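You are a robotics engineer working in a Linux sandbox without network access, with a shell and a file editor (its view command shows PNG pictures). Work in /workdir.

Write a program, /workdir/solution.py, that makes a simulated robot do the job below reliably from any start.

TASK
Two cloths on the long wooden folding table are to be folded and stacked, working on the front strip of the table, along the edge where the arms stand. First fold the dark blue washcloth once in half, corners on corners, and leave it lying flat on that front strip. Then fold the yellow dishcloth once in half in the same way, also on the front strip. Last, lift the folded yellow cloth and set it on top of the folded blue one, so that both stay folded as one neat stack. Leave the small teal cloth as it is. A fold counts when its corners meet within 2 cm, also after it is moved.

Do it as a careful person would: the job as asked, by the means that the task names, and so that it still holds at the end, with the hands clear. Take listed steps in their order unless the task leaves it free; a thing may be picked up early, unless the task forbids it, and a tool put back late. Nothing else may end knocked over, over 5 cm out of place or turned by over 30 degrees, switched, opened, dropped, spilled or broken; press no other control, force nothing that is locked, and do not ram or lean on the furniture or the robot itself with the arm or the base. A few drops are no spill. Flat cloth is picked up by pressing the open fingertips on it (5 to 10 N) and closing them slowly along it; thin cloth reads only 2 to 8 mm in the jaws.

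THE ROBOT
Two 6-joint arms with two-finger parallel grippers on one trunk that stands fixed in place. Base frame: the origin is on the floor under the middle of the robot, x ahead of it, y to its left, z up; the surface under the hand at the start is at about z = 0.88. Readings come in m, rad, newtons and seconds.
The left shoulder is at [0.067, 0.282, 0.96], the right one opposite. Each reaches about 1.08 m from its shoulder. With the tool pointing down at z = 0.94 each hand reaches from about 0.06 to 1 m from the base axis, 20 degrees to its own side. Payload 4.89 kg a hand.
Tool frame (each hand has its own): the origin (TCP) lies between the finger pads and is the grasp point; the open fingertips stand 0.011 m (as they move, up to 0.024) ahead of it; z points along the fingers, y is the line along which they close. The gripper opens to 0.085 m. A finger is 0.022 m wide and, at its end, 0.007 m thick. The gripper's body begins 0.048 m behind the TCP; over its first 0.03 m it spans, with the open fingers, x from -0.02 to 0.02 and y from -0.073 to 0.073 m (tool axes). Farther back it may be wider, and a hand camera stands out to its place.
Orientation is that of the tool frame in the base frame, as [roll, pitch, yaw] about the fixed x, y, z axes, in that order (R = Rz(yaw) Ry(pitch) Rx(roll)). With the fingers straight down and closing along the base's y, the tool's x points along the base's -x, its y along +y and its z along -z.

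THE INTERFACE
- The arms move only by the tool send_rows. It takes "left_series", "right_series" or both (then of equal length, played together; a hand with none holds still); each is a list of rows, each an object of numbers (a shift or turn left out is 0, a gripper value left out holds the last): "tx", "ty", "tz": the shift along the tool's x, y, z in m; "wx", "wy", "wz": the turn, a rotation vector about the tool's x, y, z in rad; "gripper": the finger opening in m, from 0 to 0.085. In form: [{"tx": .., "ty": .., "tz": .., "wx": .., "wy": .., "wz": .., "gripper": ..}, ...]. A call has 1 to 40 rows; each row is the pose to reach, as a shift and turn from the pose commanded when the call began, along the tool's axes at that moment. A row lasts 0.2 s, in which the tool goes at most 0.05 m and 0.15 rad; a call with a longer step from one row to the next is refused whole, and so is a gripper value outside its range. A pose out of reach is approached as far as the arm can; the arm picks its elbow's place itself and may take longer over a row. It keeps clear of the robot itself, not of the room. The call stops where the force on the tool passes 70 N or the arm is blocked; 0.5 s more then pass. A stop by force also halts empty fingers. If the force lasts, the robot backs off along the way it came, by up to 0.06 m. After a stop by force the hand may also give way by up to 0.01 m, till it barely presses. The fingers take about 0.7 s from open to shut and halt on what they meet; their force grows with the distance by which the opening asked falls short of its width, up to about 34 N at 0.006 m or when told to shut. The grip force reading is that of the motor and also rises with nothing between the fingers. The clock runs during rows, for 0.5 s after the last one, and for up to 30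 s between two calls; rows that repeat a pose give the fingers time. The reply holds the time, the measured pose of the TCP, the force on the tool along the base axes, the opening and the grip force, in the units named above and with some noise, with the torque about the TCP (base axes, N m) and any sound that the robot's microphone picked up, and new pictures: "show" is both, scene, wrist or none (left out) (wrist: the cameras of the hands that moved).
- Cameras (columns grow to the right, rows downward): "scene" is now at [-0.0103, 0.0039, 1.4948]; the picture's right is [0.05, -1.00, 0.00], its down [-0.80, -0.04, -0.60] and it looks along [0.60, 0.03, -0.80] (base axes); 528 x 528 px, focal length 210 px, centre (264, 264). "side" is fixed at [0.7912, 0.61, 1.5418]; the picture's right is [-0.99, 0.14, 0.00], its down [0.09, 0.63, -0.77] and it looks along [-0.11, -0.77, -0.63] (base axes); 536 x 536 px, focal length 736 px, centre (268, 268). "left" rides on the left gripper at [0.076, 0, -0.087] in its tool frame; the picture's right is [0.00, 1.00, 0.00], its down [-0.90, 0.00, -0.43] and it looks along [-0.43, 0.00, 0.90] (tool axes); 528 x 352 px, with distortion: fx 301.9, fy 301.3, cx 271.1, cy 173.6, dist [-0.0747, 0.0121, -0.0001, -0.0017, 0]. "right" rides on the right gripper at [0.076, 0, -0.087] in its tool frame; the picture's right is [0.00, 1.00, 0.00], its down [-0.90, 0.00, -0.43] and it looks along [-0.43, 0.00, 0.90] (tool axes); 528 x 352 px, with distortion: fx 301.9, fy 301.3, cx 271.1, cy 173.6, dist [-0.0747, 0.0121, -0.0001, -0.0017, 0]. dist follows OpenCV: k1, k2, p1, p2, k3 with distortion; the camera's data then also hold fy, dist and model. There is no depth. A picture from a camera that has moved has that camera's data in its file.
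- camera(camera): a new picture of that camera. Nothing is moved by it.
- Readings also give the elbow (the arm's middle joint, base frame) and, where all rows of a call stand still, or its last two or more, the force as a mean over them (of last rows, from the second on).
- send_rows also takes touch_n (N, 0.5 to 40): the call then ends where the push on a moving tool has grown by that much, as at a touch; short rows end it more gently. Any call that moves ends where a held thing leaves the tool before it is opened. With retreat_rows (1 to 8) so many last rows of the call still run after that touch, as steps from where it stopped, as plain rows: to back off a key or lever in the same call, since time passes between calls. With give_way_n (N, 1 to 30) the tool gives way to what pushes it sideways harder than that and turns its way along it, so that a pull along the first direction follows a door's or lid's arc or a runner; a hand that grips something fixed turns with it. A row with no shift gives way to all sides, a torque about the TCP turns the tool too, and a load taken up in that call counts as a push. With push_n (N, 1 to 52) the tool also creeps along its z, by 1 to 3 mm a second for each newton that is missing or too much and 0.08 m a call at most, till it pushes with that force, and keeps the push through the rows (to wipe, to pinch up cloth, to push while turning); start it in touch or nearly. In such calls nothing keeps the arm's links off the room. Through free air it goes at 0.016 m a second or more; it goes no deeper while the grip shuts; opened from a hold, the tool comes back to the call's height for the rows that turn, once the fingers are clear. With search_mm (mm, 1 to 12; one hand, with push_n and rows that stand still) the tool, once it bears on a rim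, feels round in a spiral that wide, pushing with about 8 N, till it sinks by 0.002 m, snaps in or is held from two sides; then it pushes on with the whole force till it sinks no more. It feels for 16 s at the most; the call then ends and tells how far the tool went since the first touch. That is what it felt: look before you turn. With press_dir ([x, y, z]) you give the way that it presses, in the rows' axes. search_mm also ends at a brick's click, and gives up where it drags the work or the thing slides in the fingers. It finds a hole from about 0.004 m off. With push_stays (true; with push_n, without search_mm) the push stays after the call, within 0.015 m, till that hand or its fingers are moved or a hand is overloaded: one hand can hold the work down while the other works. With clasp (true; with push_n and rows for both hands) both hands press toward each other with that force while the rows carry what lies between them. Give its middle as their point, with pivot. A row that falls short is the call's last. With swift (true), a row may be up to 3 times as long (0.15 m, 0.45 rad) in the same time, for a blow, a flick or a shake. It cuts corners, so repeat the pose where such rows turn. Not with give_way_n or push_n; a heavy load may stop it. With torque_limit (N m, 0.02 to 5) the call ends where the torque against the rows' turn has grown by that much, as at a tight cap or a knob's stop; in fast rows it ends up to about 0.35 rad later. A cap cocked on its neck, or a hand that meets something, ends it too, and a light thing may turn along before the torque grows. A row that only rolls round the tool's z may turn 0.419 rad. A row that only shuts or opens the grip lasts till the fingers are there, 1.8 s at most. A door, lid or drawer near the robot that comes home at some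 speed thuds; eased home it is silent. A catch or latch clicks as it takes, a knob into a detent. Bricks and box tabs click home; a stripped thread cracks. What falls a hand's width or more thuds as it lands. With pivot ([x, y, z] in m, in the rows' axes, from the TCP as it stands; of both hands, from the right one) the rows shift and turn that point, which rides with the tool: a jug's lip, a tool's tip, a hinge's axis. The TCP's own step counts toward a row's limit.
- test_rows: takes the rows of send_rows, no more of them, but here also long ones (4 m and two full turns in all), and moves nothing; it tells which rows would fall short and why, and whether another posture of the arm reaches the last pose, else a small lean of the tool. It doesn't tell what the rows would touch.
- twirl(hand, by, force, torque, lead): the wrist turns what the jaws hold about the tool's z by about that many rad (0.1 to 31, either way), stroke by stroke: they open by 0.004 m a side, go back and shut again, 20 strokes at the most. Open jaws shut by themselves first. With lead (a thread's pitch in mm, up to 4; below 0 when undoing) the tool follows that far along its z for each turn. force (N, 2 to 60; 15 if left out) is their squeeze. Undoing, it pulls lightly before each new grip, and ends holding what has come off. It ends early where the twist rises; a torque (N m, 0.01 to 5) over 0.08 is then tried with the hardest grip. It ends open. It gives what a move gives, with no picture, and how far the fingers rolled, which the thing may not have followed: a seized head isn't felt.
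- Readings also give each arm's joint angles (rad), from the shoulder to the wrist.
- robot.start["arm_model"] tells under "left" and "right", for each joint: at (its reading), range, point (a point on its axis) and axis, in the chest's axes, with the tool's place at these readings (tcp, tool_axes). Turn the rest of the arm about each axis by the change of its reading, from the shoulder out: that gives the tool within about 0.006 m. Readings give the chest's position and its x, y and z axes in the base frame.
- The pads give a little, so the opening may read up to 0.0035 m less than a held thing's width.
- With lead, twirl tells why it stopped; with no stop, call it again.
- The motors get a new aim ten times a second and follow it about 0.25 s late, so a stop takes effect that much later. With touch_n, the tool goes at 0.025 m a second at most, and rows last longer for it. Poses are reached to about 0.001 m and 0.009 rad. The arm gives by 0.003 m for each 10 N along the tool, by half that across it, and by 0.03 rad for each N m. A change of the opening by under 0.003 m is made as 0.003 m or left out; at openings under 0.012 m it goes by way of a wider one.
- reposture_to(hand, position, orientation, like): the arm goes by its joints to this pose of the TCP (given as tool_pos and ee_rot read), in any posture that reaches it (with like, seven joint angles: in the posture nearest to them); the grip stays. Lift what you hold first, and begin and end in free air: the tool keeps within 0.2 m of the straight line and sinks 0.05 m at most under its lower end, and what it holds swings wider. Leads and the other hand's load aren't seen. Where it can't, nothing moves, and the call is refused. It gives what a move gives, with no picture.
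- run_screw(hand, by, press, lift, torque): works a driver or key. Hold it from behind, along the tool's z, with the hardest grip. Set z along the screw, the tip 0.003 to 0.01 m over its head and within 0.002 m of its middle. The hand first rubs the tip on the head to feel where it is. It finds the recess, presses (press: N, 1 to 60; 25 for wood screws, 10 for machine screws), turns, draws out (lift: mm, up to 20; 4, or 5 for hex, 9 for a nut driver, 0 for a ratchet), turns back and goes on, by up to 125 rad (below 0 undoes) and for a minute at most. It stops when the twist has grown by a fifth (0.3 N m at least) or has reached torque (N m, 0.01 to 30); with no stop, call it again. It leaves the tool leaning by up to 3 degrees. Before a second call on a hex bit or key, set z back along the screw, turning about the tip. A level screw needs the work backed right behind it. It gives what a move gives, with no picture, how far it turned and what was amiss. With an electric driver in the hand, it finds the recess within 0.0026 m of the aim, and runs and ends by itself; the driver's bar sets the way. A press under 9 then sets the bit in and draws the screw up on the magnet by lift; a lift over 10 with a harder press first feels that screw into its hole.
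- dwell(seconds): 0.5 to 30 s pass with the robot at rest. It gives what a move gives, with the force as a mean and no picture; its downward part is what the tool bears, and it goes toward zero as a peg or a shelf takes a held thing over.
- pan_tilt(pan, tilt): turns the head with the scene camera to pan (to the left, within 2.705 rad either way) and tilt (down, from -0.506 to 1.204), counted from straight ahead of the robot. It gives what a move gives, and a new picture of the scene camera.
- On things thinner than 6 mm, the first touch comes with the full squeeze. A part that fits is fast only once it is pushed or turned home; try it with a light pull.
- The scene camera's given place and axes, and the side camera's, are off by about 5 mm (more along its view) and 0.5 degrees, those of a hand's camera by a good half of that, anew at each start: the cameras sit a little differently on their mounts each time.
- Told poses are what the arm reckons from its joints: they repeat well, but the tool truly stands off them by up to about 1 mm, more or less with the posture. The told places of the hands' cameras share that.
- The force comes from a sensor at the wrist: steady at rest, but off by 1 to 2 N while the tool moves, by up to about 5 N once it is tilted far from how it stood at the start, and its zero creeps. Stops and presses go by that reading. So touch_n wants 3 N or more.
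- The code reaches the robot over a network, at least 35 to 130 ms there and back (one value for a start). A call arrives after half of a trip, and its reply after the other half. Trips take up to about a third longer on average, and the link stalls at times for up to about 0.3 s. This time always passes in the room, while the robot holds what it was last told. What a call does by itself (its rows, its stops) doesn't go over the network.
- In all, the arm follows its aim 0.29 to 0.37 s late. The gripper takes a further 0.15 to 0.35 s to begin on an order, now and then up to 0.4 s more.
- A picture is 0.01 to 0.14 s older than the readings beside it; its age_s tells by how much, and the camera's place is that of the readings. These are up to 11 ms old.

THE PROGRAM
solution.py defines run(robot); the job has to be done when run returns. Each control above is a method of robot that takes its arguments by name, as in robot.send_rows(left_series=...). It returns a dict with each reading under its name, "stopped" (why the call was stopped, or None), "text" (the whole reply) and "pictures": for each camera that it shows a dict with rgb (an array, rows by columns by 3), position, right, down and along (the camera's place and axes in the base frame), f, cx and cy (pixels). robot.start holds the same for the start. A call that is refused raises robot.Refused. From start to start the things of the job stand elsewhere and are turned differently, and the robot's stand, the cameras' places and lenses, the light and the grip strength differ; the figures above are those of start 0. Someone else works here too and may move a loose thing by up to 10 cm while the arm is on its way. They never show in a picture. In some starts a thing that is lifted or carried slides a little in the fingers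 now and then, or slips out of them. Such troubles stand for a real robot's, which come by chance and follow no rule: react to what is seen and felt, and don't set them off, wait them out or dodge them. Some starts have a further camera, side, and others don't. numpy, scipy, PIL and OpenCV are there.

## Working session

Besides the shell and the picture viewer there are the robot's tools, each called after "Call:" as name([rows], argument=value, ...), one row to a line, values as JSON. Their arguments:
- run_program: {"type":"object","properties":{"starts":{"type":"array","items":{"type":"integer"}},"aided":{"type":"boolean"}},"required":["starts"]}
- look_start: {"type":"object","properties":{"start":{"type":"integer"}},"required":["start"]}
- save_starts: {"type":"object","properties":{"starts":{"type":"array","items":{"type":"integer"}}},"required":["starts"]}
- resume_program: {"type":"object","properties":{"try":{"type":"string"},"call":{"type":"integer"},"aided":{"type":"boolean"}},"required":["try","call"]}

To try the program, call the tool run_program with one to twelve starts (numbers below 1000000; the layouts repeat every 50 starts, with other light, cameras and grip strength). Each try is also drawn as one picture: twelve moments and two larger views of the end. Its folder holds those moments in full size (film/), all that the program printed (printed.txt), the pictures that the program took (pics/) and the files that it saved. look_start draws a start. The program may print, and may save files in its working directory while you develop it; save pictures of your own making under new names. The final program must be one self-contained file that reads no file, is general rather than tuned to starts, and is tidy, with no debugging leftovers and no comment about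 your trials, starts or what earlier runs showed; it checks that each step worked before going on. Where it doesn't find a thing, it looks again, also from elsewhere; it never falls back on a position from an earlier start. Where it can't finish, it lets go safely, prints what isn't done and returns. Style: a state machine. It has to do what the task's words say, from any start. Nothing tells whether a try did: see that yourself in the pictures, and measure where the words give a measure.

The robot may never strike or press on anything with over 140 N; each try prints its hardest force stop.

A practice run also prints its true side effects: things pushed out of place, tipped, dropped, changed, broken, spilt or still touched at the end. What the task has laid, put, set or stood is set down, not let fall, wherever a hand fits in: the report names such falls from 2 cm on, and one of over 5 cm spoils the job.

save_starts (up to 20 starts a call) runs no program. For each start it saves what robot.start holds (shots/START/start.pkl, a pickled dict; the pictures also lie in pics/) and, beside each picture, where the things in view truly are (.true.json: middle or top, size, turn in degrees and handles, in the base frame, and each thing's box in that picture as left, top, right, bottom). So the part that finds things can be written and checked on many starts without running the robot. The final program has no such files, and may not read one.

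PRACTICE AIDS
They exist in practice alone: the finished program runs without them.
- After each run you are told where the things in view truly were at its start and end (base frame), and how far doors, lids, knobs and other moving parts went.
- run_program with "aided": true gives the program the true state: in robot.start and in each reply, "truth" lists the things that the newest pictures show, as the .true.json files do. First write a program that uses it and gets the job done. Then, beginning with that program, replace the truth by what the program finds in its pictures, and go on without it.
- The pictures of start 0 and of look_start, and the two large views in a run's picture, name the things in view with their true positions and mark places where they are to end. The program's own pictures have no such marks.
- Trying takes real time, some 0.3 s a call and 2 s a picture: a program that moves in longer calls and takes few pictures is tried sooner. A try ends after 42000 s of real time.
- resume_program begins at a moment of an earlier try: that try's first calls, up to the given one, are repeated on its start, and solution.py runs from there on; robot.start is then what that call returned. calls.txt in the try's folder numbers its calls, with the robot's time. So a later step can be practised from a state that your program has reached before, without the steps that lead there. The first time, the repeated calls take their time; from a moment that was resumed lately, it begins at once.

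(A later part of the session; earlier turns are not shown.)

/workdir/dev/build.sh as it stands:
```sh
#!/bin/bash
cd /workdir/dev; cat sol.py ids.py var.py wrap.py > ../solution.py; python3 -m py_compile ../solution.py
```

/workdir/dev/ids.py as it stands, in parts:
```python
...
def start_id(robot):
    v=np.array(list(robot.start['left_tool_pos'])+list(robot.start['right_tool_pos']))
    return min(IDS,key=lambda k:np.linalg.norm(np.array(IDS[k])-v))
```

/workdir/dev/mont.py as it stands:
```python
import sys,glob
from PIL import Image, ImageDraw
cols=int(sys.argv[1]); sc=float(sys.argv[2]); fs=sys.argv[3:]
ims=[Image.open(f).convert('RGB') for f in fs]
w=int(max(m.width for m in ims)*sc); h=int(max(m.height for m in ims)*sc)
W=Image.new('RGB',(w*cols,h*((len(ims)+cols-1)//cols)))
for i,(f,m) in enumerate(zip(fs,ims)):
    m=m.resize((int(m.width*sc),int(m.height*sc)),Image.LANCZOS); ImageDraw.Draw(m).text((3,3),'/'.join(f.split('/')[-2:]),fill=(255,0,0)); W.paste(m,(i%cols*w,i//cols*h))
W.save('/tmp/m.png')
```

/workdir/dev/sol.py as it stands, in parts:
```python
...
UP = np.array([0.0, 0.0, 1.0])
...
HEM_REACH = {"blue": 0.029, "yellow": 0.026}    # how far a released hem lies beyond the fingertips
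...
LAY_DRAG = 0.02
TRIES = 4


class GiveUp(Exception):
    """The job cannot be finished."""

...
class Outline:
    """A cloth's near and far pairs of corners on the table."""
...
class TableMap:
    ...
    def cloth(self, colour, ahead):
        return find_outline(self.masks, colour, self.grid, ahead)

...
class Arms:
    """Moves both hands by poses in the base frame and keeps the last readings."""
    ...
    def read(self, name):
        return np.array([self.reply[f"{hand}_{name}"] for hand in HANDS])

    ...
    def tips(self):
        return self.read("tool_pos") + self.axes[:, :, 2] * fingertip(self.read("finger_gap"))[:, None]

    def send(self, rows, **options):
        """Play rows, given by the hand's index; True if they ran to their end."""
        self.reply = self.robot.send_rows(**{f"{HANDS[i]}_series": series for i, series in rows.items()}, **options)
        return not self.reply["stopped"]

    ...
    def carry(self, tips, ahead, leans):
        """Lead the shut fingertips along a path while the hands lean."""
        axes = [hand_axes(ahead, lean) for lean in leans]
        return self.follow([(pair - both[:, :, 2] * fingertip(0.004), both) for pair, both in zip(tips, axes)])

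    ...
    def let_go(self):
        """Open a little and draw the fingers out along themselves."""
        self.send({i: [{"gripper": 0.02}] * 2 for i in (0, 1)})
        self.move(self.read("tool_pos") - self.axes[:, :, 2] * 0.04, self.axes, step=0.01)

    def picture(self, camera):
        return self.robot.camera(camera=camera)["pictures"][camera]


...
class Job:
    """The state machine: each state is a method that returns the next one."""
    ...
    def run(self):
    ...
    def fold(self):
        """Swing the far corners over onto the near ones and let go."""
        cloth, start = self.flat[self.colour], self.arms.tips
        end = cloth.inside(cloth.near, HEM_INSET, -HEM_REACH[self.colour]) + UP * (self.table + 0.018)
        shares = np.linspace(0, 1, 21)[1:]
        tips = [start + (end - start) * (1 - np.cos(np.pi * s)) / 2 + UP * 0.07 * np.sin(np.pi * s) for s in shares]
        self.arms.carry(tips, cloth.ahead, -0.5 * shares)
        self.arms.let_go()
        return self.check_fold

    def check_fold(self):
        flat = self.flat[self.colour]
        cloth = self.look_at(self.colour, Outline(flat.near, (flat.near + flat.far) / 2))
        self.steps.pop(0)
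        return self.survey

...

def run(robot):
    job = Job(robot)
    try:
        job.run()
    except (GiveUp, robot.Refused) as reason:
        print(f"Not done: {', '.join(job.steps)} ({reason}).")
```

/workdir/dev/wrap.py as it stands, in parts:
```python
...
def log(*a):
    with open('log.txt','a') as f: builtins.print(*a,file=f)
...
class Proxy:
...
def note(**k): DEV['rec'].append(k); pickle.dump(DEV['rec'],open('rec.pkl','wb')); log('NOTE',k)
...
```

Call:
run_program(starts=[58,59,60,61,62,63,64,65], aided=true)

```text
start 58: the program ran to its end; ended at 101 s after 72 calls; force stops 0; side effects: none; picture: runs/009_start58/film.png
truly, at the start (base frame, m): blue washcloth middle [0.578, 0.088, 0.883], its own corners [[0.471, 0.185, 0.883], [0.479, -0.013, 0.883], [0.678, -0.005, 0.884], [0.67, 0.192, 0.884]], 100% lying open; folding table front top [0.545, 0.09, 0.88], turned -90.0 degrees; yellow dishcloth middle [0.578, -0.212, 0.881], its own corners [[0.484, -0.118, 0.881], [0.471, -0.286, 0.881], [0.667, -0.302, 0.883], [0.681, -0.135, 0.881]], 100% lying open; kitchen scale tare button middle [0.714, -0.335, 0.899], slid to -0.0 (shut 0.0, open 0.002); kitchen scale middle [0.8, -0.28, 0.889], turned -90.0 degrees; stain brush middle [0.575, 0.29, 0.897], turned -80.0 degrees; sponge middle [0.575, 0.42, 0.896]; sock drawer middle [0.647, -0.13, 0.75], slid to -0.0 (shut 0.0, open 0.336); dosing cup middle [0.685, 0.46, 0.91], turned -90.0 degrees; clothes peg leg middle [0.983, -0.251, 0.889], turned to -0.0 degrees (shut 0.0, open 22.0); clothes peg middle [0.985, -0.24, 0.889], turned 0.0 degrees; clothes peg leg middle [0.983, -0.217, 0.889], turned to -0.0 degrees (shut 0.0, open 22.0); clothes peg middle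 [0.985, -0.206, 0.889], turned 0.0 degrees; hand crank washer lid middle [0.891, -0.57, 1.056], turned to -0.0 degrees (shut 0.0, open 105.0); clothes peg leg middle [0.983, -0.183, 0.889], turned to -0.0 degrees (shut 0.0, open 22.0); peg tray middle [0.985, -0.195, 0.892], turned -90.0 degrees
truly, at the end (base frame, m): blue washcloth middle [0.522, 0.087, 0.886], its own corners [[0.474, 0.185, 0.883], [0.482, -0.012, 0.883], [0.475, -0.01, 0.892], [0.473, 0.186, 0.894]], 55% lying open; folding table front top [0.545, 0.09, 0.88], turned -90.0 degrees; yellow dishcloth middle [0.521, 0.086, 0.895], its own corners [[0.48, 0.172, 0.894], [0.481, 0.004, 0.894], [0.484, 0.007, 0.903], [0.485, 0.171, 0.903]], 47% lying open; stain brush middle [0.575, 0.29, 0.897], turned -80.0 degrees; kitchen scale tare button middle [0.714, -0.335, 0.899], slid to -0.0 (shut 0.0, open 0.002); sponge middle [0.575, 0.42, 0.896]; kitchen scale middle [0.8, -0.28, 0.889], turned -90.0 degrees; dosing cup middle [0.685, 0.46, 0.91], turned -90.0 degrees; brass door key middle [0.835, 0.295, 0.881], turned -70.0 degrees; sock drawer middle [0.647, -0.13, 0.75], slid to -0.0 (shut 0.0, open 0.336); stain kit drawer middle [0.647, 0.31, 0.75], slid to 0.0 (shut 0.0, open 0.336)
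truly, parts that move: kitchen scale tare button slides from 0 (shut) to 2 (open) mm: -0 at the start, -0 to -0 on the way, -0 at the end; sock drawer slides from 0 (shut) to 336 (open) mm: -0 at the start, -0 to -0 on the way, -0 at the end; clothes peg leg turns from 0 (shut) to 22 (open) degrees: -0 at the start, -0 to -0 on the way, -0 at the end; clothes peg leg turns from 0 (shut) to 22 (open) degrees: -0 at the start, -0 to -0 on the way, -0 at the end; hand crank washer lid turns from 0 (shut) to 105 (open) degrees: -0 at the start, -0 to -0 on the way, -0 at the end; clothes peg leg turns from 0 (shut) to 22 (open) degrees: -0 at the start, -0 to -0 on the way, -0 at the end; stain kit drawer slides from 0 (shut) to 336 (open) mm: 0 at the start, 0 to 0 on the way, 0 at the end; spare pacs drawer slides from 0 (shut) to 336 (open) mm: 0 at the start, 0 to 0 on the way, 0 at the end

start 59: the program ran to its end; ended at 106 s after 70 calls; force stops 0; side effects: none; picture: runs/009_start59/film.png
truly, at the start (base frame, m): blue washcloth middle [0.528, 0.038, 0.883], its own corners [[0.421, 0.135, 0.883], [0.429, -0.063, 0.883], [0.628, -0.055, 0.884], [0.62, 0.142, 0.884]], 100% lying open; folding table front top [0.495, 0.04, 0.88], turned -90.0 degrees; yellow dishcloth middle [0.528, -0.262, 0.881], its own corners [[0.434, -0.168, 0.881], [0.421, -0.336, 0.881], [0.617, -0.352, 0.883], [0.631, -0.185, 0.881]], 100% lying open; kitchen scale middle [0.75, -0.33, 0.889], turned -90.0 degrees; kitchen scale tare button middle [0.664, -0.385, 0.899], slid to -0.0 (shut 0.0, open 0.002); stain brush middle [0.606, 0.24, 0.897], turned -80.0 degrees; sponge middle [0.606, 0.37, 0.896]; sock drawer middle [0.597, -0.18, 0.75], slid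 to -0.0 (shut 0.0, open 0.336); dosing cup middle [0.716, 0.41, 0.91], turned -90.0 degrees; clothes peg leg middle [0.933, -0.199, 0.889], turned to -0.0 degrees (shut 0.0, open 22.0); clothes peg middle [0.935, -0.222, 0.889], turned 0.0 degrees; clothes peg middle [0.935, -0.188, 0.889], turned 0.0 degrees; clothes peg leg middle [0.933, -0.233, 0.889], turned to -0.0 degrees (shut 0.0, open 22.0); clothes peg middle [0.935, -0.256, 0.889], turned 0.0 degrees; clothes peg leg middle [0.933, -0.267, 0.889], turned to -0.0 degrees (shut 0.0, open 22.0); peg tray middle [0.935, -0.245, 0.892], turned -90.0 degrees
truly, at the end (base frame, m): blue washcloth middle [0.475, 0.036, 0.886], its own corners [[0.427, 0.135, 0.883], [0.43, -0.062, 0.883], [0.428, -0.059, 0.893], [0.43, 0.137, 0.892]], 54% lying open; folding table front top [0.495, 0.04, 0.88], turned -90.0 degrees; yellow dishcloth middle [0.477, 0.034, 0.895], its own corners [[0.429, 0.116, 0.892], [0.438, -0.052, 0.893], [0.432, -0.046, 0.9], [0.442, 0.119, 0.904]], 48% lying open; stain brush middle [0.606, 0.24, 0.897], turned -80.0 degrees; sponge middle [0.606, 0.37, 0.896]; kitchen scale tare button middle [0.664, -0.385, 0.899], slid to -0.0 (shut 0.0, open 0.002); kitchen scale middle [0.75, -0.33, 0.889], turned -90.0 degrees; dosing cup middle [0.716, 0.41, 0.91], turned -90.0 degrees; brass door key middle [0.785, 0.245, 0.881], turned -70.0 degrees; stain kit drawer middle [0.597, 0.26, 0.75], slid to 0.0 (shut 0.0, open 0.336); sock drawer middle [0.597, -0.18, 0.75], slid to -0.0 (shut 0.0, open 0.336)
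truly, parts that move: kitchen scale tare button slides from 0 (shut) to 2 (open) mm: -0 at the start, -0 to -0 on the way, -0 at the end; sock drawer slides from 0 (shut) to 336 (open) mm: -0 at the start, -0 to -0 on the way, -0 at the end; clothes peg leg turns from 0 (shut) to 22 (open) degrees: -0 at the start, -0 to -0 on the way, -0 at the end; clothes peg leg turns from 0 (shut) to 22 (open) degrees: -0 at the start, -0 to -0 on the way, -0 at the end; clothes peg leg turns from 0 (shut) to 22 (open) degrees: -0 at the start, -0 to -0 on the way, -0 at the end; stain kit drawer slides from 0 (shut) to 336 (open) mm: 0 at the start, 0 to 0 on the way, 0 at the end; spare pacs drawer slides from 0 (shut) to 336 (open) mm: 0 at the start, 0 to 0 on the way, 0 at the end; clothes peg leg turns from 0 (shut) to 22 (open) degrees: -0 at the start, -0 to -0 on the way, -0 at the end

start 60: the program ran to its end; ended at 102 s after 69 calls; force stops 0; side effects: none; picture: runs/009_start60/film.png
truly, at the start (base frame, m): blue washcloth middle [0.528, 0.038, 0.883], its own corners [[0.421, 0.135, 0.883], [0.429, -0.063, 0.883], [0.628, -0.055, 0.884], [0.62, 0.142, 0.884]], 100% lying open; folding table front top [0.495, 0.04, 0.88], turned -90.0 degrees; yellow dishcloth middle [0.528, -0.262, 0.881], its own corners [[0.434, -0.168, 0.881], [0.421, -0.336, 0.881], [0.617, -0.352, 0.883], [0.631, -0.185, 0.881]], 100% lying open; stain brush middle [0.568, 0.24, 0.897], turned -80.0 degrees; sponge middle [0.568, 0.37, 0.896]; dosing cup middle [0.678, 0.41, 0.91], turned -90.0 degrees; kitchen scale tare button middle [0.664, -0.385, 0.899], slid to -0.0 (shut 0.0, open 0.002); kitchen scale middle [0.75, -0.33, 0.889], turned -90.0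 degrees; brass door key middle [0.785, 0.245, 0.881], turned -70.0 degrees; stain kit drawer middle [0.597, 0.26, 0.75], slid to 0.0 (shut 0.0, open 0.336); sock drawer middle [0.597, -0.18, 0.75], slid to -0.0 (shut 0.0, open 0.336)
truly, at the end (base frame, m): blue washcloth middle [0.472, 0.037, 0.886], its own corners [[0.424, 0.135, 0.883], [0.433, -0.062, 0.883], [0.424, -0.059, 0.892], [0.423, 0.137, 0.894]], 55% lying open; folding table front top [0.495, 0.04, 0.88], turned -90.0 degrees; yellow dishcloth middle [0.47, 0.035, 0.895], its own corners [[0.421, 0.118, 0.896], [0.431, -0.049, 0.894], [0.437, -0.045, 0.903], [0.434, 0.119, 0.904]], 46% lying open; stain brush middle [0.568, 0.24, 0.897], turned -80.0 degrees; sponge middle [0.568, 0.37, 0.896]; dosing cup middle [0.678, 0.41, 0.91], turned -90.0 degrees; kitchen scale middle [0.75, -0.33, 0.889], turned -90.0 degrees; brass door key middle [0.785, 0.245, 0.881], turned -70.0 degrees; stain kit drawer middle [0.597, 0.26, 0.75], slid to 0.0 (shut 0.0, open 0.336); sock drawer middle [0.597, -0.18, 0.75], slid to -0.0 (shut 0.0, open 0.336)
truly, parts that move: kitchen scale tare button slides from 0 (shut) to 2 (open) mm: -0 at the start, -0 to -0 on the way, -0 at the end; stain kit drawer slides from 0 (shut) to 336 (open) mm: 0 at the start, 0 to 0 on the way, 0 at the end; sock drawer slides from 0 (shut) to 336 (open) mm: -0 at the start, -0 to -0 on the way, -0 at the end; spare pacs drawer slides from 0 (shut) to 336 (open) mm: 0 at the start, 0 to 0 on the way, 0 at the end; clothes peg leg turns from 0 (shut) to 22 (open) degrees: -0 at the start, -0 to -0 on the way, -0 at the end; clothes peg leg turns from 0 (shut) to 22 (open) degrees: -0 at the start, -0 to -0 on the way, -0 at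 the end; clothes peg leg turns from 0 (shut) to 22 (open) degrees: -0 at the start, -0 to -0 on the way, -0 at the end; hand crank washer lid turns from 0 (shut) to 105 (open) degrees: -0 at the start, -0 to -0 on the way, -0 at the end

start 61: the program ran to its end; ended at 103 s after 69 calls; force stops 0; side effects: none; picture: runs/009_start61/film.png
truly, at the start (base frame, m): blue washcloth middle [0.528, 0.088, 0.883], its own corners [[0.421, 0.185, 0.883], [0.429, -0.013, 0.883], [0.628, -0.005, 0.884], [0.62, 0.192, 0.884]], 100% lying open; folding table front top [0.495, 0.09, 0.88], turned -90.0 degrees; yellow dishcloth middle [0.528, -0.212, 0.881], its own corners [[0.434, -0.118, 0.881], [0.421, -0.286, 0.881], [0.617, -0.302, 0.883], [0.631, -0.135, 0.881]], 100% lying open; stain brush middle [0.58, 0.29, 0.897], turned -80.0 degrees; sponge middle [0.58, 0.42, 0.896]; kitchen scale tare button middle [0.664, -0.335, 0.899], slid to -0.0 (shut 0.0, open 0.002); dosing cup middle [0.69, 0.46, 0.91], turned -90.0 degrees; brass door key middle [0.785, 0.295, 0.881], turned -70.0 degrees; kitchen scale middle [0.75, -0.28, 0.889], turned -90.0 degrees; stain kit drawer middle [0.597, 0.31, 0.75], slid to 0.0 (shut 0.0, open 0.336); hand crank washer lid middle [0.841, -0.57, 1.056], turned to -0.0 degrees (shut 0.0, open 105.0); teal baby washcloth middle [0.699, 0.627, 0.883], its own corners [[0.627, 0.699, 0.884], [0.629, 0.561, 0.883], [0.766, 0.558, 0.885], [0.765, 0.696, 0.883]], 100% lying open; softener pump middle [1.017, 0.24, 1.046], slid to -0.0 (shut 0.0, open 0.018); detergent pump middle [1.017, 0.39, 1.046], slid to -0.0 (shut 0.0, open 0.018); clothes peg leg middle [0.933, -0.251, 0.889], turned to -0.0 degrees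 (shut 0.0, open 22.0); clothes peg middle [0.935, -0.24, 0.889], turned 0.0 degrees
truly, at the end (base frame, m): blue washcloth middle [0.473, 0.087, 0.886], its own corners [[0.423, 0.185, 0.883], [0.433, -0.013, 0.883], [0.426, -0.01, 0.893], [0.424, 0.187, 0.894]], 55% lying open; folding table front top [0.495, 0.09, 0.88], turned -90.0 degrees; yellow dishcloth middle [0.469, 0.088, 0.895], its own corners [[0.421, 0.171, 0.896], [0.429, 0.003, 0.895], [0.436, 0.007, 0.904], [0.435, 0.171, 0.904]], 48% lying open; stain brush middle [0.58, 0.29, 0.897], turned -80.0 degrees; kitchen scale tare button middle [0.664, -0.335, 0.899], slid to -0.0 (shut 0.0, open 0.002); sponge middle [0.58, 0.42, 0.896]; kitchen scale middle [0.75, -0.28, 0.889], turned -90.0 degrees; brass door key middle [0.785, 0.295, 0.881], turned -70.0 degrees; dosing cup middle [0.69, 0.46, 0.91], turned -90.0 degrees; stain kit drawer middle [0.597, 0.31, 0.75], slid to 0.0 (shut 0.0, open 0.336); sock drawer middle [0.597, -0.13, 0.75], slid to -0.0 (shut 0.0, open 0.336)
truly, parts that move: kitchen scale tare button slides from 0 (shut) to 2 (open) mm: -0 at the start, -0 to -0 on the way, -0 at the end; stain kit drawer slides from 0 (shut) to 336 (open) mm: 0 at the start, 0 to 0 on the way, 0 at the end; hand crank washer lid turns from 0 (shut) to 105 (open) degrees: -0 at the start, -0 to -0 on the way, -0 at the end; softener pump slides from 0 (shut) to 18 (open) mm: -0 at the start, -0 to -0 on the way, -0 at the end; detergent pump slides from 0 (shut) to 18 (open) mm: -0 at the start, -0 to -0 on the way, -0 at the end; clothes peg leg turns from 0 (shut) to 22 (open) degrees: -0 at the start, -0 to -0 on the way, -0 at the end; sock drawer slides from 0 (shut) to 336 (open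) mm: -0 at the start, -0 to -0 on the way, -0 at the end; clothes peg leg turns from 0 (shut) to 22 (open) degrees: -0 at the start, -0 to -0 on the way, -0 at the end

start 62: the program ran to its end; ended at 97 s after 69 calls; force stops 0; side effects: none; picture: runs/009_start62/film.png
truly, at the start (base frame, m): blue washcloth middle [0.528, 0.038, 0.883], its own corners [[0.421, 0.135, 0.883], [0.429, -0.063, 0.883], [0.628, -0.055, 0.884], [0.62, 0.142, 0.884]], 100% lying open; folding table front top [0.495, 0.04, 0.88], turned -90.0 degrees; yellow dishcloth middle [0.528, -0.262, 0.881], its own corners [[0.434, -0.168, 0.881], [0.421, -0.336, 0.881], [0.617, -0.352, 0.883], [0.631, -0.185, 0.881]], 100% lying open; stain brush middle [0.573, 0.24, 0.897], turned -80.0 degrees; kitchen scale tare button middle [0.664, -0.385, 0.899], slid to -0.0 (shut 0.0, open 0.002); sponge middle [0.573, 0.37, 0.896]; kitchen scale middle [0.75, -0.33, 0.889], turned -90.0 degrees; dosing cup middle [0.683, 0.41, 0.91], turned -90.0 degrees; brass door key middle [0.785, 0.245, 0.881], turned -70.0 degrees; sock drawer middle [0.597, -0.18, 0.75], slid to -0.0 (shut 0.0, open 0.336); stain kit drawer middle [0.597, 0.26, 0.75], slid to 0.0 (shut 0.0, open 0.336); teal baby washcloth middle [0.699, 0.577, 0.883], its own corners [[0.627, 0.649, 0.884], [0.629, 0.511, 0.883], [0.766, 0.508, 0.885], [0.765, 0.646, 0.883]], 100% lying open; clothes peg middle [0.935, -0.29, 0.889], turned 0.0 degrees; clothes peg leg middle [0.933, -0.301, 0.889], turned to -0.0 degrees (shut 0.0, open 22.0); clothes peg leg middle [0.933, -0.267, 0.889], turned to -0.0 degrees (shut 0.0, open 22.0); clothes peg middle [0.935, -0.256, 0.889], turned 0.0 degrees
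truly, at the end (base frame, m): blue washcloth middle [0.476, 0.035, 0.886], its own corners [[0.428, 0.135, 0.883], [0.432, -0.062, 0.883], [0.428, -0.06, 0.892], [0.428, 0.135, 0.89]], 55% lying open; folding table front top [0.495, 0.04, 0.88], turned -90.0 degrees; yellow dishcloth middle [0.474, 0.037, 0.895], its own corners [[0.426, 0.119, 0.892], [0.435, -0.048, 0.894], [0.441, -0.042, 0.903], [0.439, 0.122, 0.904]], 46% lying open; stain brush middle [0.573, 0.24, 0.897], turned -80.0 degrees; sponge middle [0.573, 0.37, 0.896]; kitchen scale tare button middle [0.664, -0.385, 0.899], slid to -0.0 (shut 0.0, open 0.002); dosing cup middle [0.683, 0.41, 0.91], turned -90.0 degrees; kitchen scale middle [0.75, -0.33, 0.889], turned -90.0 degrees; brass door key middle [0.785, 0.245, 0.881], turned -70.0 degrees; sock drawer middle [0.597, -0.18, 0.75], slid to -0.0 (shut 0.0, open 0.336); stain kit drawer middle [0.597, 0.26, 0.75], slid to 0.0 (shut 0.0, open 0.336)
truly, parts that move: kitchen scale tare button slides from 0 (shut) to 2 (open) mm: -0 at the start, -0 to -0 on the way, -0 at the end; sock drawer slides from 0 (shut) to 336 (open) mm: -0 at the start, -0 to -0 on the way, -0 at the end; stain kit drawer slides from 0 (shut) to 336 (open) mm: 0 at the start, 0 to 0 on the way, 0 at the end; clothes peg leg turns from 0 (shut) to 22 (open) degrees: -0 at the start, -0 to -0 on the way, -0 at the end; clothes peg leg turns from 0 (shut) to 22 (open) degrees: -0 at the start, -0 to -0 on the way, -0 at the end; clothes peg leg turns from 0 (shut) to 22 (open) degrees: -0 at the start, -0 to -0 on the way, -0 at the end; spare pacs drawer slides from 0 (shut) to 336 (open) mm: 0 at the start, 0 to 0 on the way, 0 at the end; hand crank washer lid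 turns from 0 (shut) to 105 (open) degrees: -0 at the start, -0 to -0 on the way, -0 at the end

start 63: the program ran to its end; ended at 99 s after 70 calls; force stops 0; side effects: none; picture: runs/009_start63/film.png
truly, at the start (base frame, m): blue washcloth middle [0.528, 0.038, 0.883], its own corners [[0.421, 0.135, 0.883], [0.429, -0.063, 0.883], [0.628, -0.055, 0.884], [0.62, 0.142, 0.884]], 100% lying open; folding table front top [0.495, 0.04, 0.88], turned -90.0 degrees; yellow dishcloth middle [0.528, -0.262, 0.881], its own corners [[0.434, -0.168, 0.881], [0.421, -0.336, 0.881], [0.617, -0.352, 0.883], [0.631, -0.185, 0.881]], 100% lying open; stain brush middle [0.63, 0.24, 0.897], turned -80.0 degrees; sponge middle [0.63, 0.37, 0.896]; kitchen scale tare button middle [0.664, -0.385, 0.899], slid to -0.0 (shut 0.0, open 0.002); dosing cup middle [0.74, 0.41, 0.91], turned -90.0 degrees; brass door key middle [0.785, 0.245, 0.881], turned -70.0 degrees; kitchen scale middle [0.75, -0.33, 0.889], turned -90.0 degrees; stain kit drawer middle [0.597, 0.26, 0.75], slid to 0.0 (shut 0.0, open 0.336); sock drawer middle [0.597, -0.18, 0.75], slid to -0.0 (shut 0.0, open 0.336); teal baby washcloth middle [0.699, 0.577, 0.883], its own corners [[0.627, 0.649, 0.884], [0.629, 0.511, 0.883], [0.766, 0.508, 0.885], [0.765, 0.646, 0.883]], 100% lying open; clothes peg leg middle [0.933, -0.199, 0.889], turned to -0.0 degrees (shut 0.0, open 22.0); clothes peg middle [0.935, -0.188, 0.889], turned 0.0 degrees; clothes peg middle [0.935, -0.222, 0.889], turned 0.0 degrees; clothes peg leg middle [0.933, -0.233, 0.889], turned to -0.0 degrees (shut 0.0, open 22.0)
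truly, at the end (base frame, m): blue washcloth middle [0.468, 0.035, 0.886], its own corners [[0.421, 0.133, 0.883], [0.432, -0.063, 0.883], [0.421, -0.062, 0.893], [0.412, 0.132, 0.886]], 56% lying open; folding table front top [0.495, 0.04, 0.88], turned -90.0 degrees; yellow dishcloth middle [0.465, 0.035, 0.895], its own corners [[0.413, 0.114, 0.892], [0.43, -0.053, 0.893], [0.424, -0.047, 0.899], [0.426, 0.118, 0.903]], 48% lying open; stain brush middle [0.63, 0.24, 0.897], turned -80.0 degrees; sponge middle [0.63, 0.37, 0.896]; kitchen scale tare button middle [0.664, -0.385, 0.899], slid to -0.0 (shut 0.0, open 0.002); kitchen scale middle [0.75, -0.33, 0.889], turned -90.0 degrees; brass door key middle [0.785, 0.245, 0.881], turned -70.0 degrees; dosing cup middle [0.74, 0.41, 0.91], turned -90.0 degrees; sock drawer middle [0.597, -0.18, 0.75], slid to -0.0 (shut 0.0, open 0.336); stain kit drawer middle [0.597, 0.26, 0.75], slid to 0.0 (shut 0.0, open 0.336)
truly, parts that move: kitchen scale tare button slides from 0 (shut) to 2 (open) mm: -0 at the start, -0 to -0 on the way, -0 at the end; stain kit drawer slides from 0 (shut) to 336 (open) mm: 0 at the start, 0 to 0 on the way, 0 at the end; sock drawer slides from 0 (shut) to 336 (open) mm: -0 at the start, -0 to -0 on the way, -0 at the end; clothes peg leg turns from 0 (shut) to 22 (open) degrees: -0 at the start, -0 to -0 on the way, -0 at the end; clothes peg leg turns from 0 (shut) to 22 (open) degrees: -0 at the start, -0 to -0 on the way, -0 at the end; clothes peg leg turns from 0 (shut) to 22 (open) degrees: -0 at the start, -0 to -0 on the way, -0 at the end; spare pacs drawer slides from 0 (shut) to 336 (open) mm: 0 at the start, 0 to 0 on the way, 0 at the end; hand crank washer lid turns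 from 0 (shut) to 105 (open) degrees: -0 at the start, -0 to -0 on the way, -0 at the end

start 64: the program ran to its end; ended at 101 s after 69 calls; force stops 0; side effects: none; picture: runs/009_start64/film.png
truly, at the start (base frame, m): blue washcloth middle [0.578, 0.038, 0.883], its own corners [[0.471, 0.135, 0.883], [0.479, -0.063, 0.883], [0.678, -0.055, 0.884], [0.67, 0.142, 0.884]], 100% lying open; folding table front top [0.545, 0.04, 0.88], turned -90.0 degrees; yellow dishcloth middle [0.578, -0.262, 0.881], its own corners [[0.484, -0.168, 0.881], [0.471, -0.336, 0.881], [0.667, -0.352, 0.883], [0.681, -0.185, 0.881]], 100% lying open; stain brush middle [0.644, 0.24, 0.897], turned -80.0 degrees; sponge middle [0.644, 0.37, 0.896]; dosing cup middle [0.754, 0.41, 0.91], turned -90.0 degrees; brass door key middle [0.835, 0.245, 0.881], turned -70.0 degrees; kitchen scale tare button middle [0.714, -0.385, 0.899], slid to -0.0 (shut 0.0, open 0.002); kitchen scale middle [0.8, -0.33, 0.889], turned -90.0 degrees; stain kit drawer middle [0.647, 0.26, 0.75], slid to 0.0 (shut 0.0, open 0.336); sock drawer middle [0.647, -0.18, 0.75], slid to -0.0 (shut 0.0, open 0.336); teal baby washcloth middle [0.749, 0.577, 0.883], its own corners [[0.677, 0.649, 0.884], [0.679, 0.511, 0.883], [0.816, 0.508, 0.885], [0.815, 0.646, 0.883]], 100% lying open; softener pump middle [1.067, 0.19, 1.046], slid to -0.0 (shut 0.0, open 0.018)
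truly, at the end (base frame, m): blue washcloth middle [0.522, 0.037, 0.886], its own corners [[0.474, 0.135, 0.883], [0.482, -0.062, 0.883], [0.476, -0.061, 0.894], [0.471, 0.136, 0.894]], 55% lying open; folding table front top [0.545, 0.04, 0.88], turned -90.0 degrees; yellow dishcloth middle [0.522, 0.035, 0.895], its own corners [[0.479, 0.118, 0.893], [0.485, -0.049, 0.893], [0.476, -0.045, 0.901], [0.485, 0.119, 0.904]], 47% lying open; stain brush middle [0.644, 0.24, 0.897], turned -80.0 degrees; sponge middle [0.644, 0.37, 0.896]; dosing cup middle [0.754, 0.41, 0.91], turned -90.0 degrees; kitchen scale middle [0.8, -0.33, 0.889], turned -90.0 degrees; brass door key middle [0.835, 0.245, 0.881], turned -70.0 degrees; sock drawer middle [0.647, -0.18, 0.75], slid to -0.0 (shut 0.0, open 0.336); stain kit drawer middle [0.647, 0.26, 0.75], slid to 0.0 (shut 0.0, open 0.336)
truly, parts that move: kitchen scale tare button slides from 0 (shut) to 2 (open) mm: -0 at the start, -0 to -0 on the way, -0 at the end; stain kit drawer slides from 0 (shut) to 336 (open) mm: 0 at the start, 0 to 0 on the way, 0 at the end; sock drawer slides from 0 (shut) to 336 (open) mm: -0 at the start, -0 to -0 on the way, -0 at the end; softener pump slides from 0 (shut) to 18 (open) mm: -0 at the start, -0 to -0 on the way, -0 at the end; clothes peg leg turns from 0 (shut) to 22 (open) degrees: -0 at the start, -0 to -0 on the way, -0 at the end; spare pacs drawer slides from 0 (shut) to 336 (open) mm: 0 at the start, 0 to 0 on the way, 0 at the end; clothes peg leg turns from 0 (shut) to 22 (open) degrees: -0 at the start, -0 to -0 on the way, -0 at the end; clothes peg leg turns from 0 (shut) to 22 (open) degrees: -0 at the start, -0 to -0 on the way, -0 at the end

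start 65: the program ran to its end; ended at 100 s after 68 calls; force stops 0; side effects: none; picture: runs/009_start65/film.png
truly, at the start (base frame, m): blue washcloth middle [0.628, 0.038, 0.883], its own corners [[0.521, 0.135, 0.883], [0.529, -0.063, 0.883], [0.728, -0.055, 0.884], [0.72, 0.142, 0.884]], 100% lying open; folding table front top [0.595, 0.04, 0.88], turned -90.0 degrees; yellow dishcloth middle [0.628, -0.262, 0.881], its own corners [[0.534, -0.168, 0.881], [0.521, -0.336, 0.881], [0.717, -0.352, 0.883], [0.731, -0.185, 0.881]], 100% lying open; stain brush middle [0.632, 0.24, 0.897], turned -80.0 degrees; sponge middle [0.632, 0.37, 0.896]; dosing cup middle [0.742, 0.41, 0.91], turned -90.0 degrees; stain kit drawer middle [0.697, 0.26, 0.75], slid to 0.0 (shut 0.0, open 0.336); kitchen scale tare button middle [0.764, -0.385, 0.899], slid to -0.0 (shut 0.0, open 0.002); brass door key middle [0.885, 0.245, 0.881], turned -70.0 degrees; sock drawer middle [0.697, -0.18, 0.75], slid to -0.0 (shut 0.0, open 0.336); kitchen scale middle [0.85, -0.33, 0.889], turned -90.0 degrees
truly, at the end (base frame, m): blue washcloth middle [0.574, 0.037, 0.886], its own corners [[0.523, 0.136, 0.883], [0.53, -0.062, 0.883], [0.53, -0.059, 0.894], [0.526, 0.136, 0.891]], 54% lying open; folding table front top [0.595, 0.04, 0.88], turned -90.0 degrees; yellow dishcloth middle [0.566, 0.034, 0.895], its own corners [[0.516, 0.11, 0.886], [0.549, -0.053, 0.893], [0.527, -0.045, 0.906], [0.529, 0.119, 0.905]], 50% lying open; stain brush middle [0.632, 0.24, 0.897], turned -80.0 degrees; sponge middle [0.632, 0.37, 0.896]; dosing cup middle [0.742, 0.41, 0.91], turned -90.0 degrees; kitchen scale tare button middle [0.764, -0.385, 0.899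], slid to -0.0 (shut 0.0, open 0.002); kitchen scale middle [0.85, -0.33, 0.889], turned -90.0 degrees; sock drawer middle [0.697, -0.18, 0.75], slid to -0.0 (shut 0.0, open 0.336); stain kit drawer middle [0.697, 0.26, 0.75], slid to 0.0 (shut 0.0, open 0.336); brass door key middle [0.885, 0.245, 0.881], turned -70.0 degrees
truly, parts that move: stain kit drawer slides from 0 (shut) to 336 (open) mm: 0 at the start, 0 to 0 on the way, 0 at the end; kitchen scale tare button slides from 0 (shut) to 2 (open) mm: -0 at the start, -0 to -0 on the way, -0 at the end; sock drawer slides from 0 (shut) to 336 (open) mm: -0 at the start, -0 to -0 on the way, -0 at the end; clothes peg leg turns from 0 (shut) to 22 (open) degrees: -0 at the start, -0 to -0 on the way, -0 at the end; clothes peg leg turns from 0 (shut) to 22 (open) degrees: -0 at the start, -0 to -0 on the way, -0 at the end; clothes peg leg turns from 0 (shut) to 22 (open) degrees: -0 at the start, -0 to -0 on the way, -0 at the end; spare pacs drawer slides from 0 (shut) to 336 (open) mm: 0 at the start, 0 to 0 on the way, 0 at the end; clothes peg leg turns from 0 (shut) to 22 (open) degrees: -0 at the start, -0 to -0 on the way, -0 at the end
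```

```bash
cd /workdir/dev; python3 rep.py 009 | sed 's/CREASE/C/g'
```

```text
009_start58 {'id': 7} off [1.0, -3.9] 
    check_fold blue D [96, 101] W [185, 192] fill 0.915 gap [[0, 1, 12], [-6, 2, 12]] [12. 14.] top 0.896
    check_fold yell D [89, 94] W [163, 168] fill 0.884 gap [[1, -1, 9], [0, 4, 9]] [ 9. 10.] top 0.892
    check_stack yell D [78, 89] W [155, 157] fill 0.852 gap [[5, -1, 9], [3, 3, 9]] [10. 10.] top 0.909
     surve corners:3.7/5.2 fold:3.7/4.8 surve slide surve corners:2.2/2.2 fold:2.2/2.2 surve crease:4.1/4.4 lift:4.1/3.7 lay:3.0/3.7
009_start59 {'id': 7} off [-2.7, -2.9] 
    check_fold blue D [96, 100] W [200, 208] fill 0.919 gap [[3, 2, 8], [-2, 3, 14]] [ 9. 14.] top 0.897
    check_fold yell D [92, 98] W [175, 182] fill 0.914 gap [[8, 1, 11], [-7, 6, 6]] [14. 11.] top 0.892
    check_stack yell D [88, 90] W [169, 174] fill 0.891 gap [[13, 3, 12], [-6, 6, 7]] [18. 11.] top 0.91
     surve corners:4.0/3.2 fold:3.2/3.2 surve slide surve corners:2.4/2.4 fold:2.4/2.4 surve crease:4.0/3.2 lift:3.6/3.2 lay:3.6/3.2
009_start60 {'id': 6} off [0.4, -3.7] 
    check_fold blue D [97, 101] W [190, 196] fill 0.936 gap [[0, 2, 12], [-8, 3, 11]] [12. 14.] top 0.895
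    check_fold yell D [91, 91] W [165, 170] fill 0.912 gap [[7, -3, 10], [5, 2, 10]] [13. 11.] top 0.891
    check_stack yell D [88, 84] W [157, 163] fill 0.894 gap [[13, 1, 8], [6, 4, 9]] [15. 12.] top 0.909
     surve corners:4.7/4.4 fold:4.4/4.4 surve slide surve corners:2.1/2.5 fold:2.1/2.5 surve crease:4.0/4.0 lift:2.9/4.0 lay:2.5/4.0
009_start61 {'id': 0} off [2.0, 0.2] 
    check_fold blue D [98, 100] W [192, 199] fill 0.941 gap [[2, 2, 13], [-6, 3, 12]] [13. 14.] top 0.896
    check_fold yell D [91, 91] W [168, 172] fill 0.915 gap [[7, -1, 11], [2, 3, 9]] [13. 10.] top 0.892
    check_stack yell D [90, 86] W [160, 165] fill 0.907 gap [[14, 0, 8], [7, 4, 9]] [16. 12.] top 0.91
     surve corners:4.0/3.6 fold:3.6/3.6 surve slide surve corners:2.4/3.2 fold:2.4/2.4 surve crease:4.8/6.0 lift:3.6/5.6 lay:3.6/6.0
009_start62 {'id': 10, 'C_LEAN': 0.0, 'C_FORCE': 9.5, 'C': 0.03, 'C_OPENING': 0.04, 'HEM_INSET': 0.02} off [3.2, 1.8] 
    check_fold blue D [97, 99] W [195, 202] fill 0.928 gap [[0, 0, 7], [-3, 2, 11]] [ 7. 12.] top 0.895
    check_fold yell D [92, 92] W [169, 174] fill 0.905 gap [[8, 1, 11], [2, 4, 9]] [14. 10.] top 0.892
    check_stack yell D [88, 84] W [163, 166] fill 0.894 gap [[13, 3, 12], [6, 6, 9]] [18. 12.] top 0.91
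     surve corners:3.5/3.9 fold:3.1/3.5 surve slide surve corners:3.5/2.0 fold:2.0/2.0 surve crease:4.3/3.1 lift:3.9/3.1 lay:3.9/2.7
009_start63 {'id': 16} off [2.4, -0.6] 
    check_fold blue D [99, 104] W [196, 204] fill 0.939 gap [[-9, -1, 3], [-11, 1, 10]] [10. 15.] top 0.896
    check_fold yell D [91, 95] W [172, 176] fill 0.914 gap [[8, -1, 11], [-5, 3, 7]] [14.  9.] top 0.892
    check_stack yell D [87, 89] W [164, 169] fill 0.877 gap [[13, 4, 11], [-6, 6, 6]] [17. 10.] top 0.911
     surve corners:3.3/4.8 fold:2.7/4.8 surve slide surve corners:4.8/2.4 fold:2.1/2.4 surve crease:4.5/3.3 lift:3.6/3.3 lay:3.6/3.3
009_start64 {'id': 5} off [2.6, -2.5] 
    check_fold blue D [98, 101] W [193, 200] fill 0.916 gap [[-2, 1, 11], [-5, 1, 12]] [11. 13.] top 0.896
    check_fold yell D [89, 98] W [168, 173] fill 0.9 gap [[5, 0, 12], [-8, 6, 9]] [13. 13.] top 0.893
    check_stack yell D [80, 93] W [161, 165] fill 0.871 gap [[6, 1, 11], [-9, 4, 8]] [13. 13.] top 0.909
     surve corners:5.6/4.9 fold:5.3/4.6 surve slide surve corners:2.1/3.5 fold:2.1/2.1 surve crease:3.2/4.6 lift:3.2/3.2 lay:2.8/3.2
009_start65 {'id': 18} off [-2.7, 0.4] 
    check_fold blue D [98, 99] W [198, 206] fill 0.932 gap [[3, 0, 8], [2, 3, 13]] [ 9. 13.] top 0.896
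    check_fold yell D [88, 84] W [174, 179] fill 0.96 gap [[26, 0, 9], [31, 4, 9]] [28. 33.] top 0.899
    check_stack yell D [97, 96] W [163, 169] fill 0.893 gap [[13, 9, 19], [-22, 8, 13]] [25. 27.] top 0.909
     surve corners:3.9/5.6 fold:3.6/3.6 surve slide surve corners:2.0/2.0 fold:2.0/2.0 surve crease:2.8/3.9 lift:2.8/3.6 lay:2.8/3.6
```

```bash
cd /workdir/runs; python3 ../dev/mont.py 3 1 009_start65/v1[45]*.png 009_start65/v2[12]*.png 009_start62/v14*.png 009_start62/v23*.png;  grep -A14 "STATE grasp_corners \['fold yellow" 009_start65/log.txt | cut -c1-330 | sed 's/.what.*depths//'; grep "check_fold.*yellow.*depths" 009_start65/log.txt | sed 's/.what.*depths//'
```

```text
STATE grasp_corners ['fold yellow']
   [44.0] move [603, -151, 1051] Fz=-0.2 g=0.0 gf=24.0 | [601, -288, 1050] Fz=0.2 g=0.0 gf=22.2 
NOTE {': [195, 198], 'widths': [174, 173], 'near': [[510, -130], [501, -304]], 'far': [[704, -142], [698, -315]], 'fill': 0.948, 'off': [-2.7, 0.4], 'true': [[506, -132, 881], [500, -300, 881], [696, -309, 883], [703, -141, 881]], 'gap': [[197, -9, 0], [196,
   [45.8] move [699, -158, 965] Fz=-0.2 g=33.9 gf=0.0 | [694, -299, 965] Fz=0.2 g=33.9 gf=0.1 
NOTE {': [196, 196], 'widths': [174, 173], 'near': [[510, -130], [501, -304]], 'far': [[705, -141], [697, -314]], 'fill': 0.0, 'off': [-2.7, 0.4], 'true': [[506, -132, 881], [500, -300, 881], [696, -309, 883], [703, -141, 881]], 'gap': [[197, -9, 0], [196, 
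   [47.7] move [700, -158, 916] Fz=0.1 g=33.9 gf=0.0 | [692, -298, 915] Fz=0.6 g=33.9 gf=0.1 
   [49.4] push [700, -158, 904] Fz=4.7 g=33.9 gf=0.2 | [692, -298, 905] Fz=6.1 g=33.9 gf=0.7 
   [51.6] push [690, -157, 905] Fz=7.5 g=14.0 gf=0.0 | [683, -298, 906] Fz=8.6 g=12.0 gf=0.5 
   [54.0] push [686, -156, 905] Fz=7.8 g=2.0 gf=29.9 | [678, -297, 906] Fz=6.7 g=2.0 gf=29.7 
STATE fold ['fold yellow']
   [59.6] move [522, -148, 915] Fz=0.3 g=2.0 gf=29.9 | [516, -290, 917] Fz=0.3 g=2.0 gf=30.1 
   [61.1] move [522, -148, 915] Fz=0.7 g=19.9 gf=0.0 | [516, -290, 917] Fz=0.0 g=19.9 gf=0.0 
   [62.9] move [504, -147, 951] Fz=-0.2 g=19.9 gf=0.0 | [496, -288, 952] Fz=-0.3 g=19.9 gf=0.1 
STATE check_fold ['fold yellow']
   [64.6] move [558, -152, 1051] Fz=-0.2 g=0.0 gf=22.8 | [551, -288, 1050] Fz=-0.1 g=0.0 gf=24.2 
NOTE {': [88, 84], 'widths': [174, 179], 'near': [[512, -133], [506, -307]], 'far': [[600, -136], [589, -315]], 'fill': 0.96, 'off': [-2.7, 0.4], 'true': [[510, -135, 881], [505, -303, 881], [536, -299, 890], [536, -135, 890]], 'gap': [[26, 0, 9], [31, 4, 9]], 'top': 0.899, 'centre': [550, -222, 884]}
```

View /tmp/m.png

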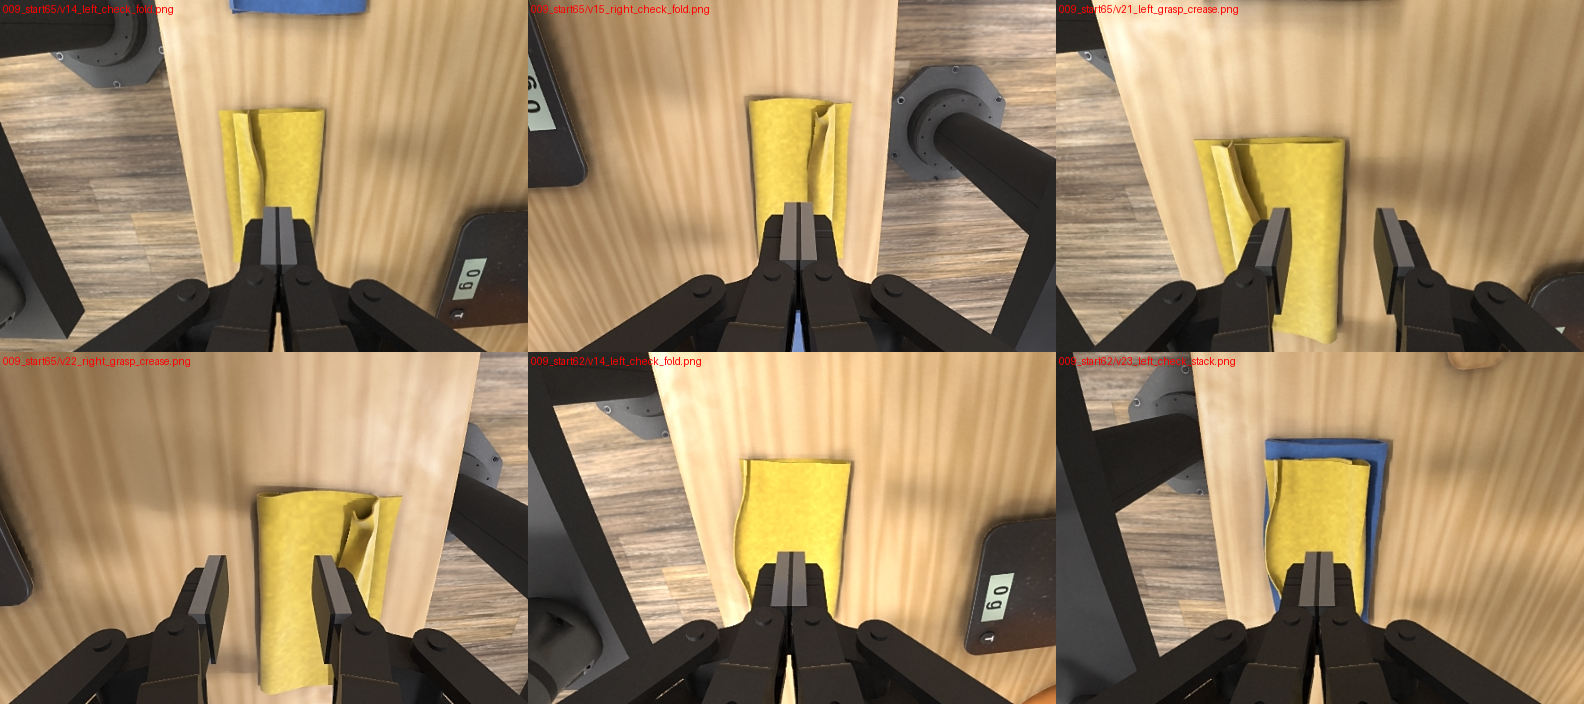

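```bash
cd /workdir/dev; grep -n "" ../runs/009_start65/calls.txt | sed -n 36,46p | cut -c1-110
python3 - <<'E'
s=open('sol.py').read()
s=s.replace('''-HEM_REACH[self.colour]) + UP * (self.table + 0.018)''','''-HEM_REACH[self.colour]) + UP * (self.table + FOLD_END)''')
s=s.replace('''        self.arms.carry(tips, cloth.ahead, -0.5 * shares)
        self.arms.let_go()
''','''        self.arms.carry(tips, cloth.ahead, -FOLD_LEAN * shares)
        if SWEEP:
            self.arms.send({i: [{"gripper": 0.02}] * 2 for i in (0, 1)})
            end[:, 2] = self.table + SWEEP
            shares = np.linspace(0, 1, 9)[1:]
            self.arms.carry([end - cloth.ahead * 0.045 * s + UP * (FOLD_END - SWEEP) * max(0, 1 - 2 * s) for s in shares],
                            cloth.ahead, -FOLD_LEAN * np.maximum(0, 1 - 1.3 * shares))
        self.arms.let_go()
''')
s=s.replace("TRIES = 4\n","TRIES = 4\nFOLD_LEAN = 0.5\nFOLD_END = 0.018\nSWEEP = 0\n")
open('sol.py','w').write(s)
w=open('wrap.py').read()
w=w[:w.index("def run(robot):\n    k=start_id")]+'''def run(robot):
    k=start_id(robot); v=pick(k,robot); globals().update(v); note(what='variant',id=k,**v)
    (globals().get('resumed') or _run)(Proxy(robot))
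'''
open('wrap.py','w').write(w)
E
cat > mkvar.sh <<'E'
#!/bin/bash
# resume from 009_start65 after the yellow pinch; $1 = variant dict
cat > /workdir/dev/var.py <<F
def pick(k,robot): return $1
def resumed(robot):
    j=Job(robot); j.steps.pop(0); j.camera_offsets=[-0.0027,0.0004]
    j.flat['yellow']=Outline(np.array([[.510,-.130,0],[.501,-.304,0]]),np.array([[.705,-.141,0],[.697,-.314,0]]))
    j.fold(); j.check_fold()
F
/workdir/dev/build.sh
E
chmod +x mkvar.sh; ./mkvar.sh "dict(FOLD_LEAN=0.8)"
```

```text
36:36 49.4 s send_rows
37:37 51.6 s send_rows
38:38 54.0 s send_rows
39:39 59.6 s send_rows
40:40 61.1 s send_rows
41:41 62.9 s send_rows
42:42 64.6 s send_rows
43:43 64.7 s camera
44:44 64.8 s camera
45:45 67.7 s send_rows
46:46 67.7 s camera
```

Call:
resume_program(try="009_start65", call=38, aided=true)

```text
start 65: the program ran to its end; ended at 65 s after 6 calls; force stops 0; side effects: none; picture: runs/010_start65/film.png
truly, at the start (base frame, m): blue washcloth middle [0.628, 0.038, 0.883], its own corners [[0.521, 0.135, 0.883], [0.529, -0.063, 0.883], [0.728, -0.055, 0.884], [0.72, 0.142, 0.884]], 100% lying open; folding table front top [0.595, 0.04, 0.88], turned -90.0 degrees; yellow dishcloth middle [0.628, -0.262, 0.881], its own corners [[0.534, -0.168, 0.881], [0.521, -0.336, 0.881], [0.717, -0.352, 0.883], [0.731, -0.185, 0.881]], 100% lying open; stain brush middle [0.632, 0.24, 0.897], turned -80.0 degrees; sponge middle [0.632, 0.37, 0.896]; dosing cup middle [0.742, 0.41, 0.91], turned -90.0 degrees; stain kit drawer middle [0.697, 0.26, 0.75], slid to 0.0 (shut 0.0, open 0.336); kitchen scale tare button middle [0.764, -0.385, 0.899], slid to -0.0 (shut 0.0, open 0.002); brass door key middle [0.885, 0.245,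 0.881], turned -70.0 degrees; sock drawer middle [0.697, -0.18, 0.75], slid to -0.0 (shut 0.0, open 0.336); kitchen scale middle [0.85, -0.33, 0.889], turned -90.0 degrees
truly, at the end (base frame, m): blue washcloth middle [0.574, 0.037, 0.886], its own corners [[0.523, 0.136, 0.883], [0.529, -0.062, 0.883], [0.531, -0.059, 0.896], [0.526, 0.136, 0.891]], 53% lying open; folding table front top [0.595, 0.04, 0.88], turned -90.0 degrees; yellow dishcloth middle [0.552, -0.222, 0.884], its own corners [[0.511, -0.135, 0.881], [0.504, -0.303, 0.881], [0.538, -0.298, 0.898], [0.539, -0.135, 0.885]], 47% lying open; kitchen scale tare button middle [0.764, -0.385, 0.899], slid to -0.0 (shut 0.0, open 0.002); sock drawer middle [0.697, -0.18, 0.75], slid to -0.0 (shut 0.0, open 0.336); kitchen scale middle [0.85, -0.33, 0.889], turned -90.0 degrees; stain brush middle [0.632, 0.24, 0.897], turned -80.0 degrees
truly, parts that move: stain kit drawer slides from 0 (shut) to 336 (open) mm: 0 at the start, 0 to 0 on the way, 0 at the end; kitchen scale tare button slides from 0 (shut) to 2 (open) mm: -0 at the start, -0 to -0 on the way, -0 at the end; sock drawer slides from 0 (shut) to 336 (open) mm: -0 at the start, -0 to -0 on the way, -0 at the end; clothes peg leg turns from 0 (shut) to 22 (open) degrees: -0 at the start, -0 to -0 on the way, -0 at the end; clothes peg leg turns from 0 (shut) to 22 (open) degrees: -0 at the start, -0 to -0 on the way, -0 at the end; clothes peg leg turns from 0 (shut) to 22 (open) degrees: -0 at the start, -0 to -0 on the way, -0 at the end; spare pacs drawer slides from 0 (shut) to 336 (open) mm: 0 at the start, 0 to 0 on the way, 0 at the end; clothes peg leg turns from 0 (shut) to 22 (open) degrees: -0 at the start, -0 to -0 on the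 way, -0 at the end
```

```bash
cd /workdir/dev; ./mkvar.sh "dict(SWEEP=0.011)"; cat >> var.py <<'E'
_carry=Arms.carry
def carry2(self,tips,ahead,leans):
    n=len(tips); cuts=[0,5,10,15,20] if n==20 else [0,n]
    for a,b in zip(cuts,cuts[1:]):
        for c in ('side','left'):
            try: self.picture(c)
            except Exception as e: log(e)
        r=_carry(self,tips[a:b],ahead,leans[a:b])
    return r
Arms.carry=carry2
E
./build.sh
```

```text
(no output)
```

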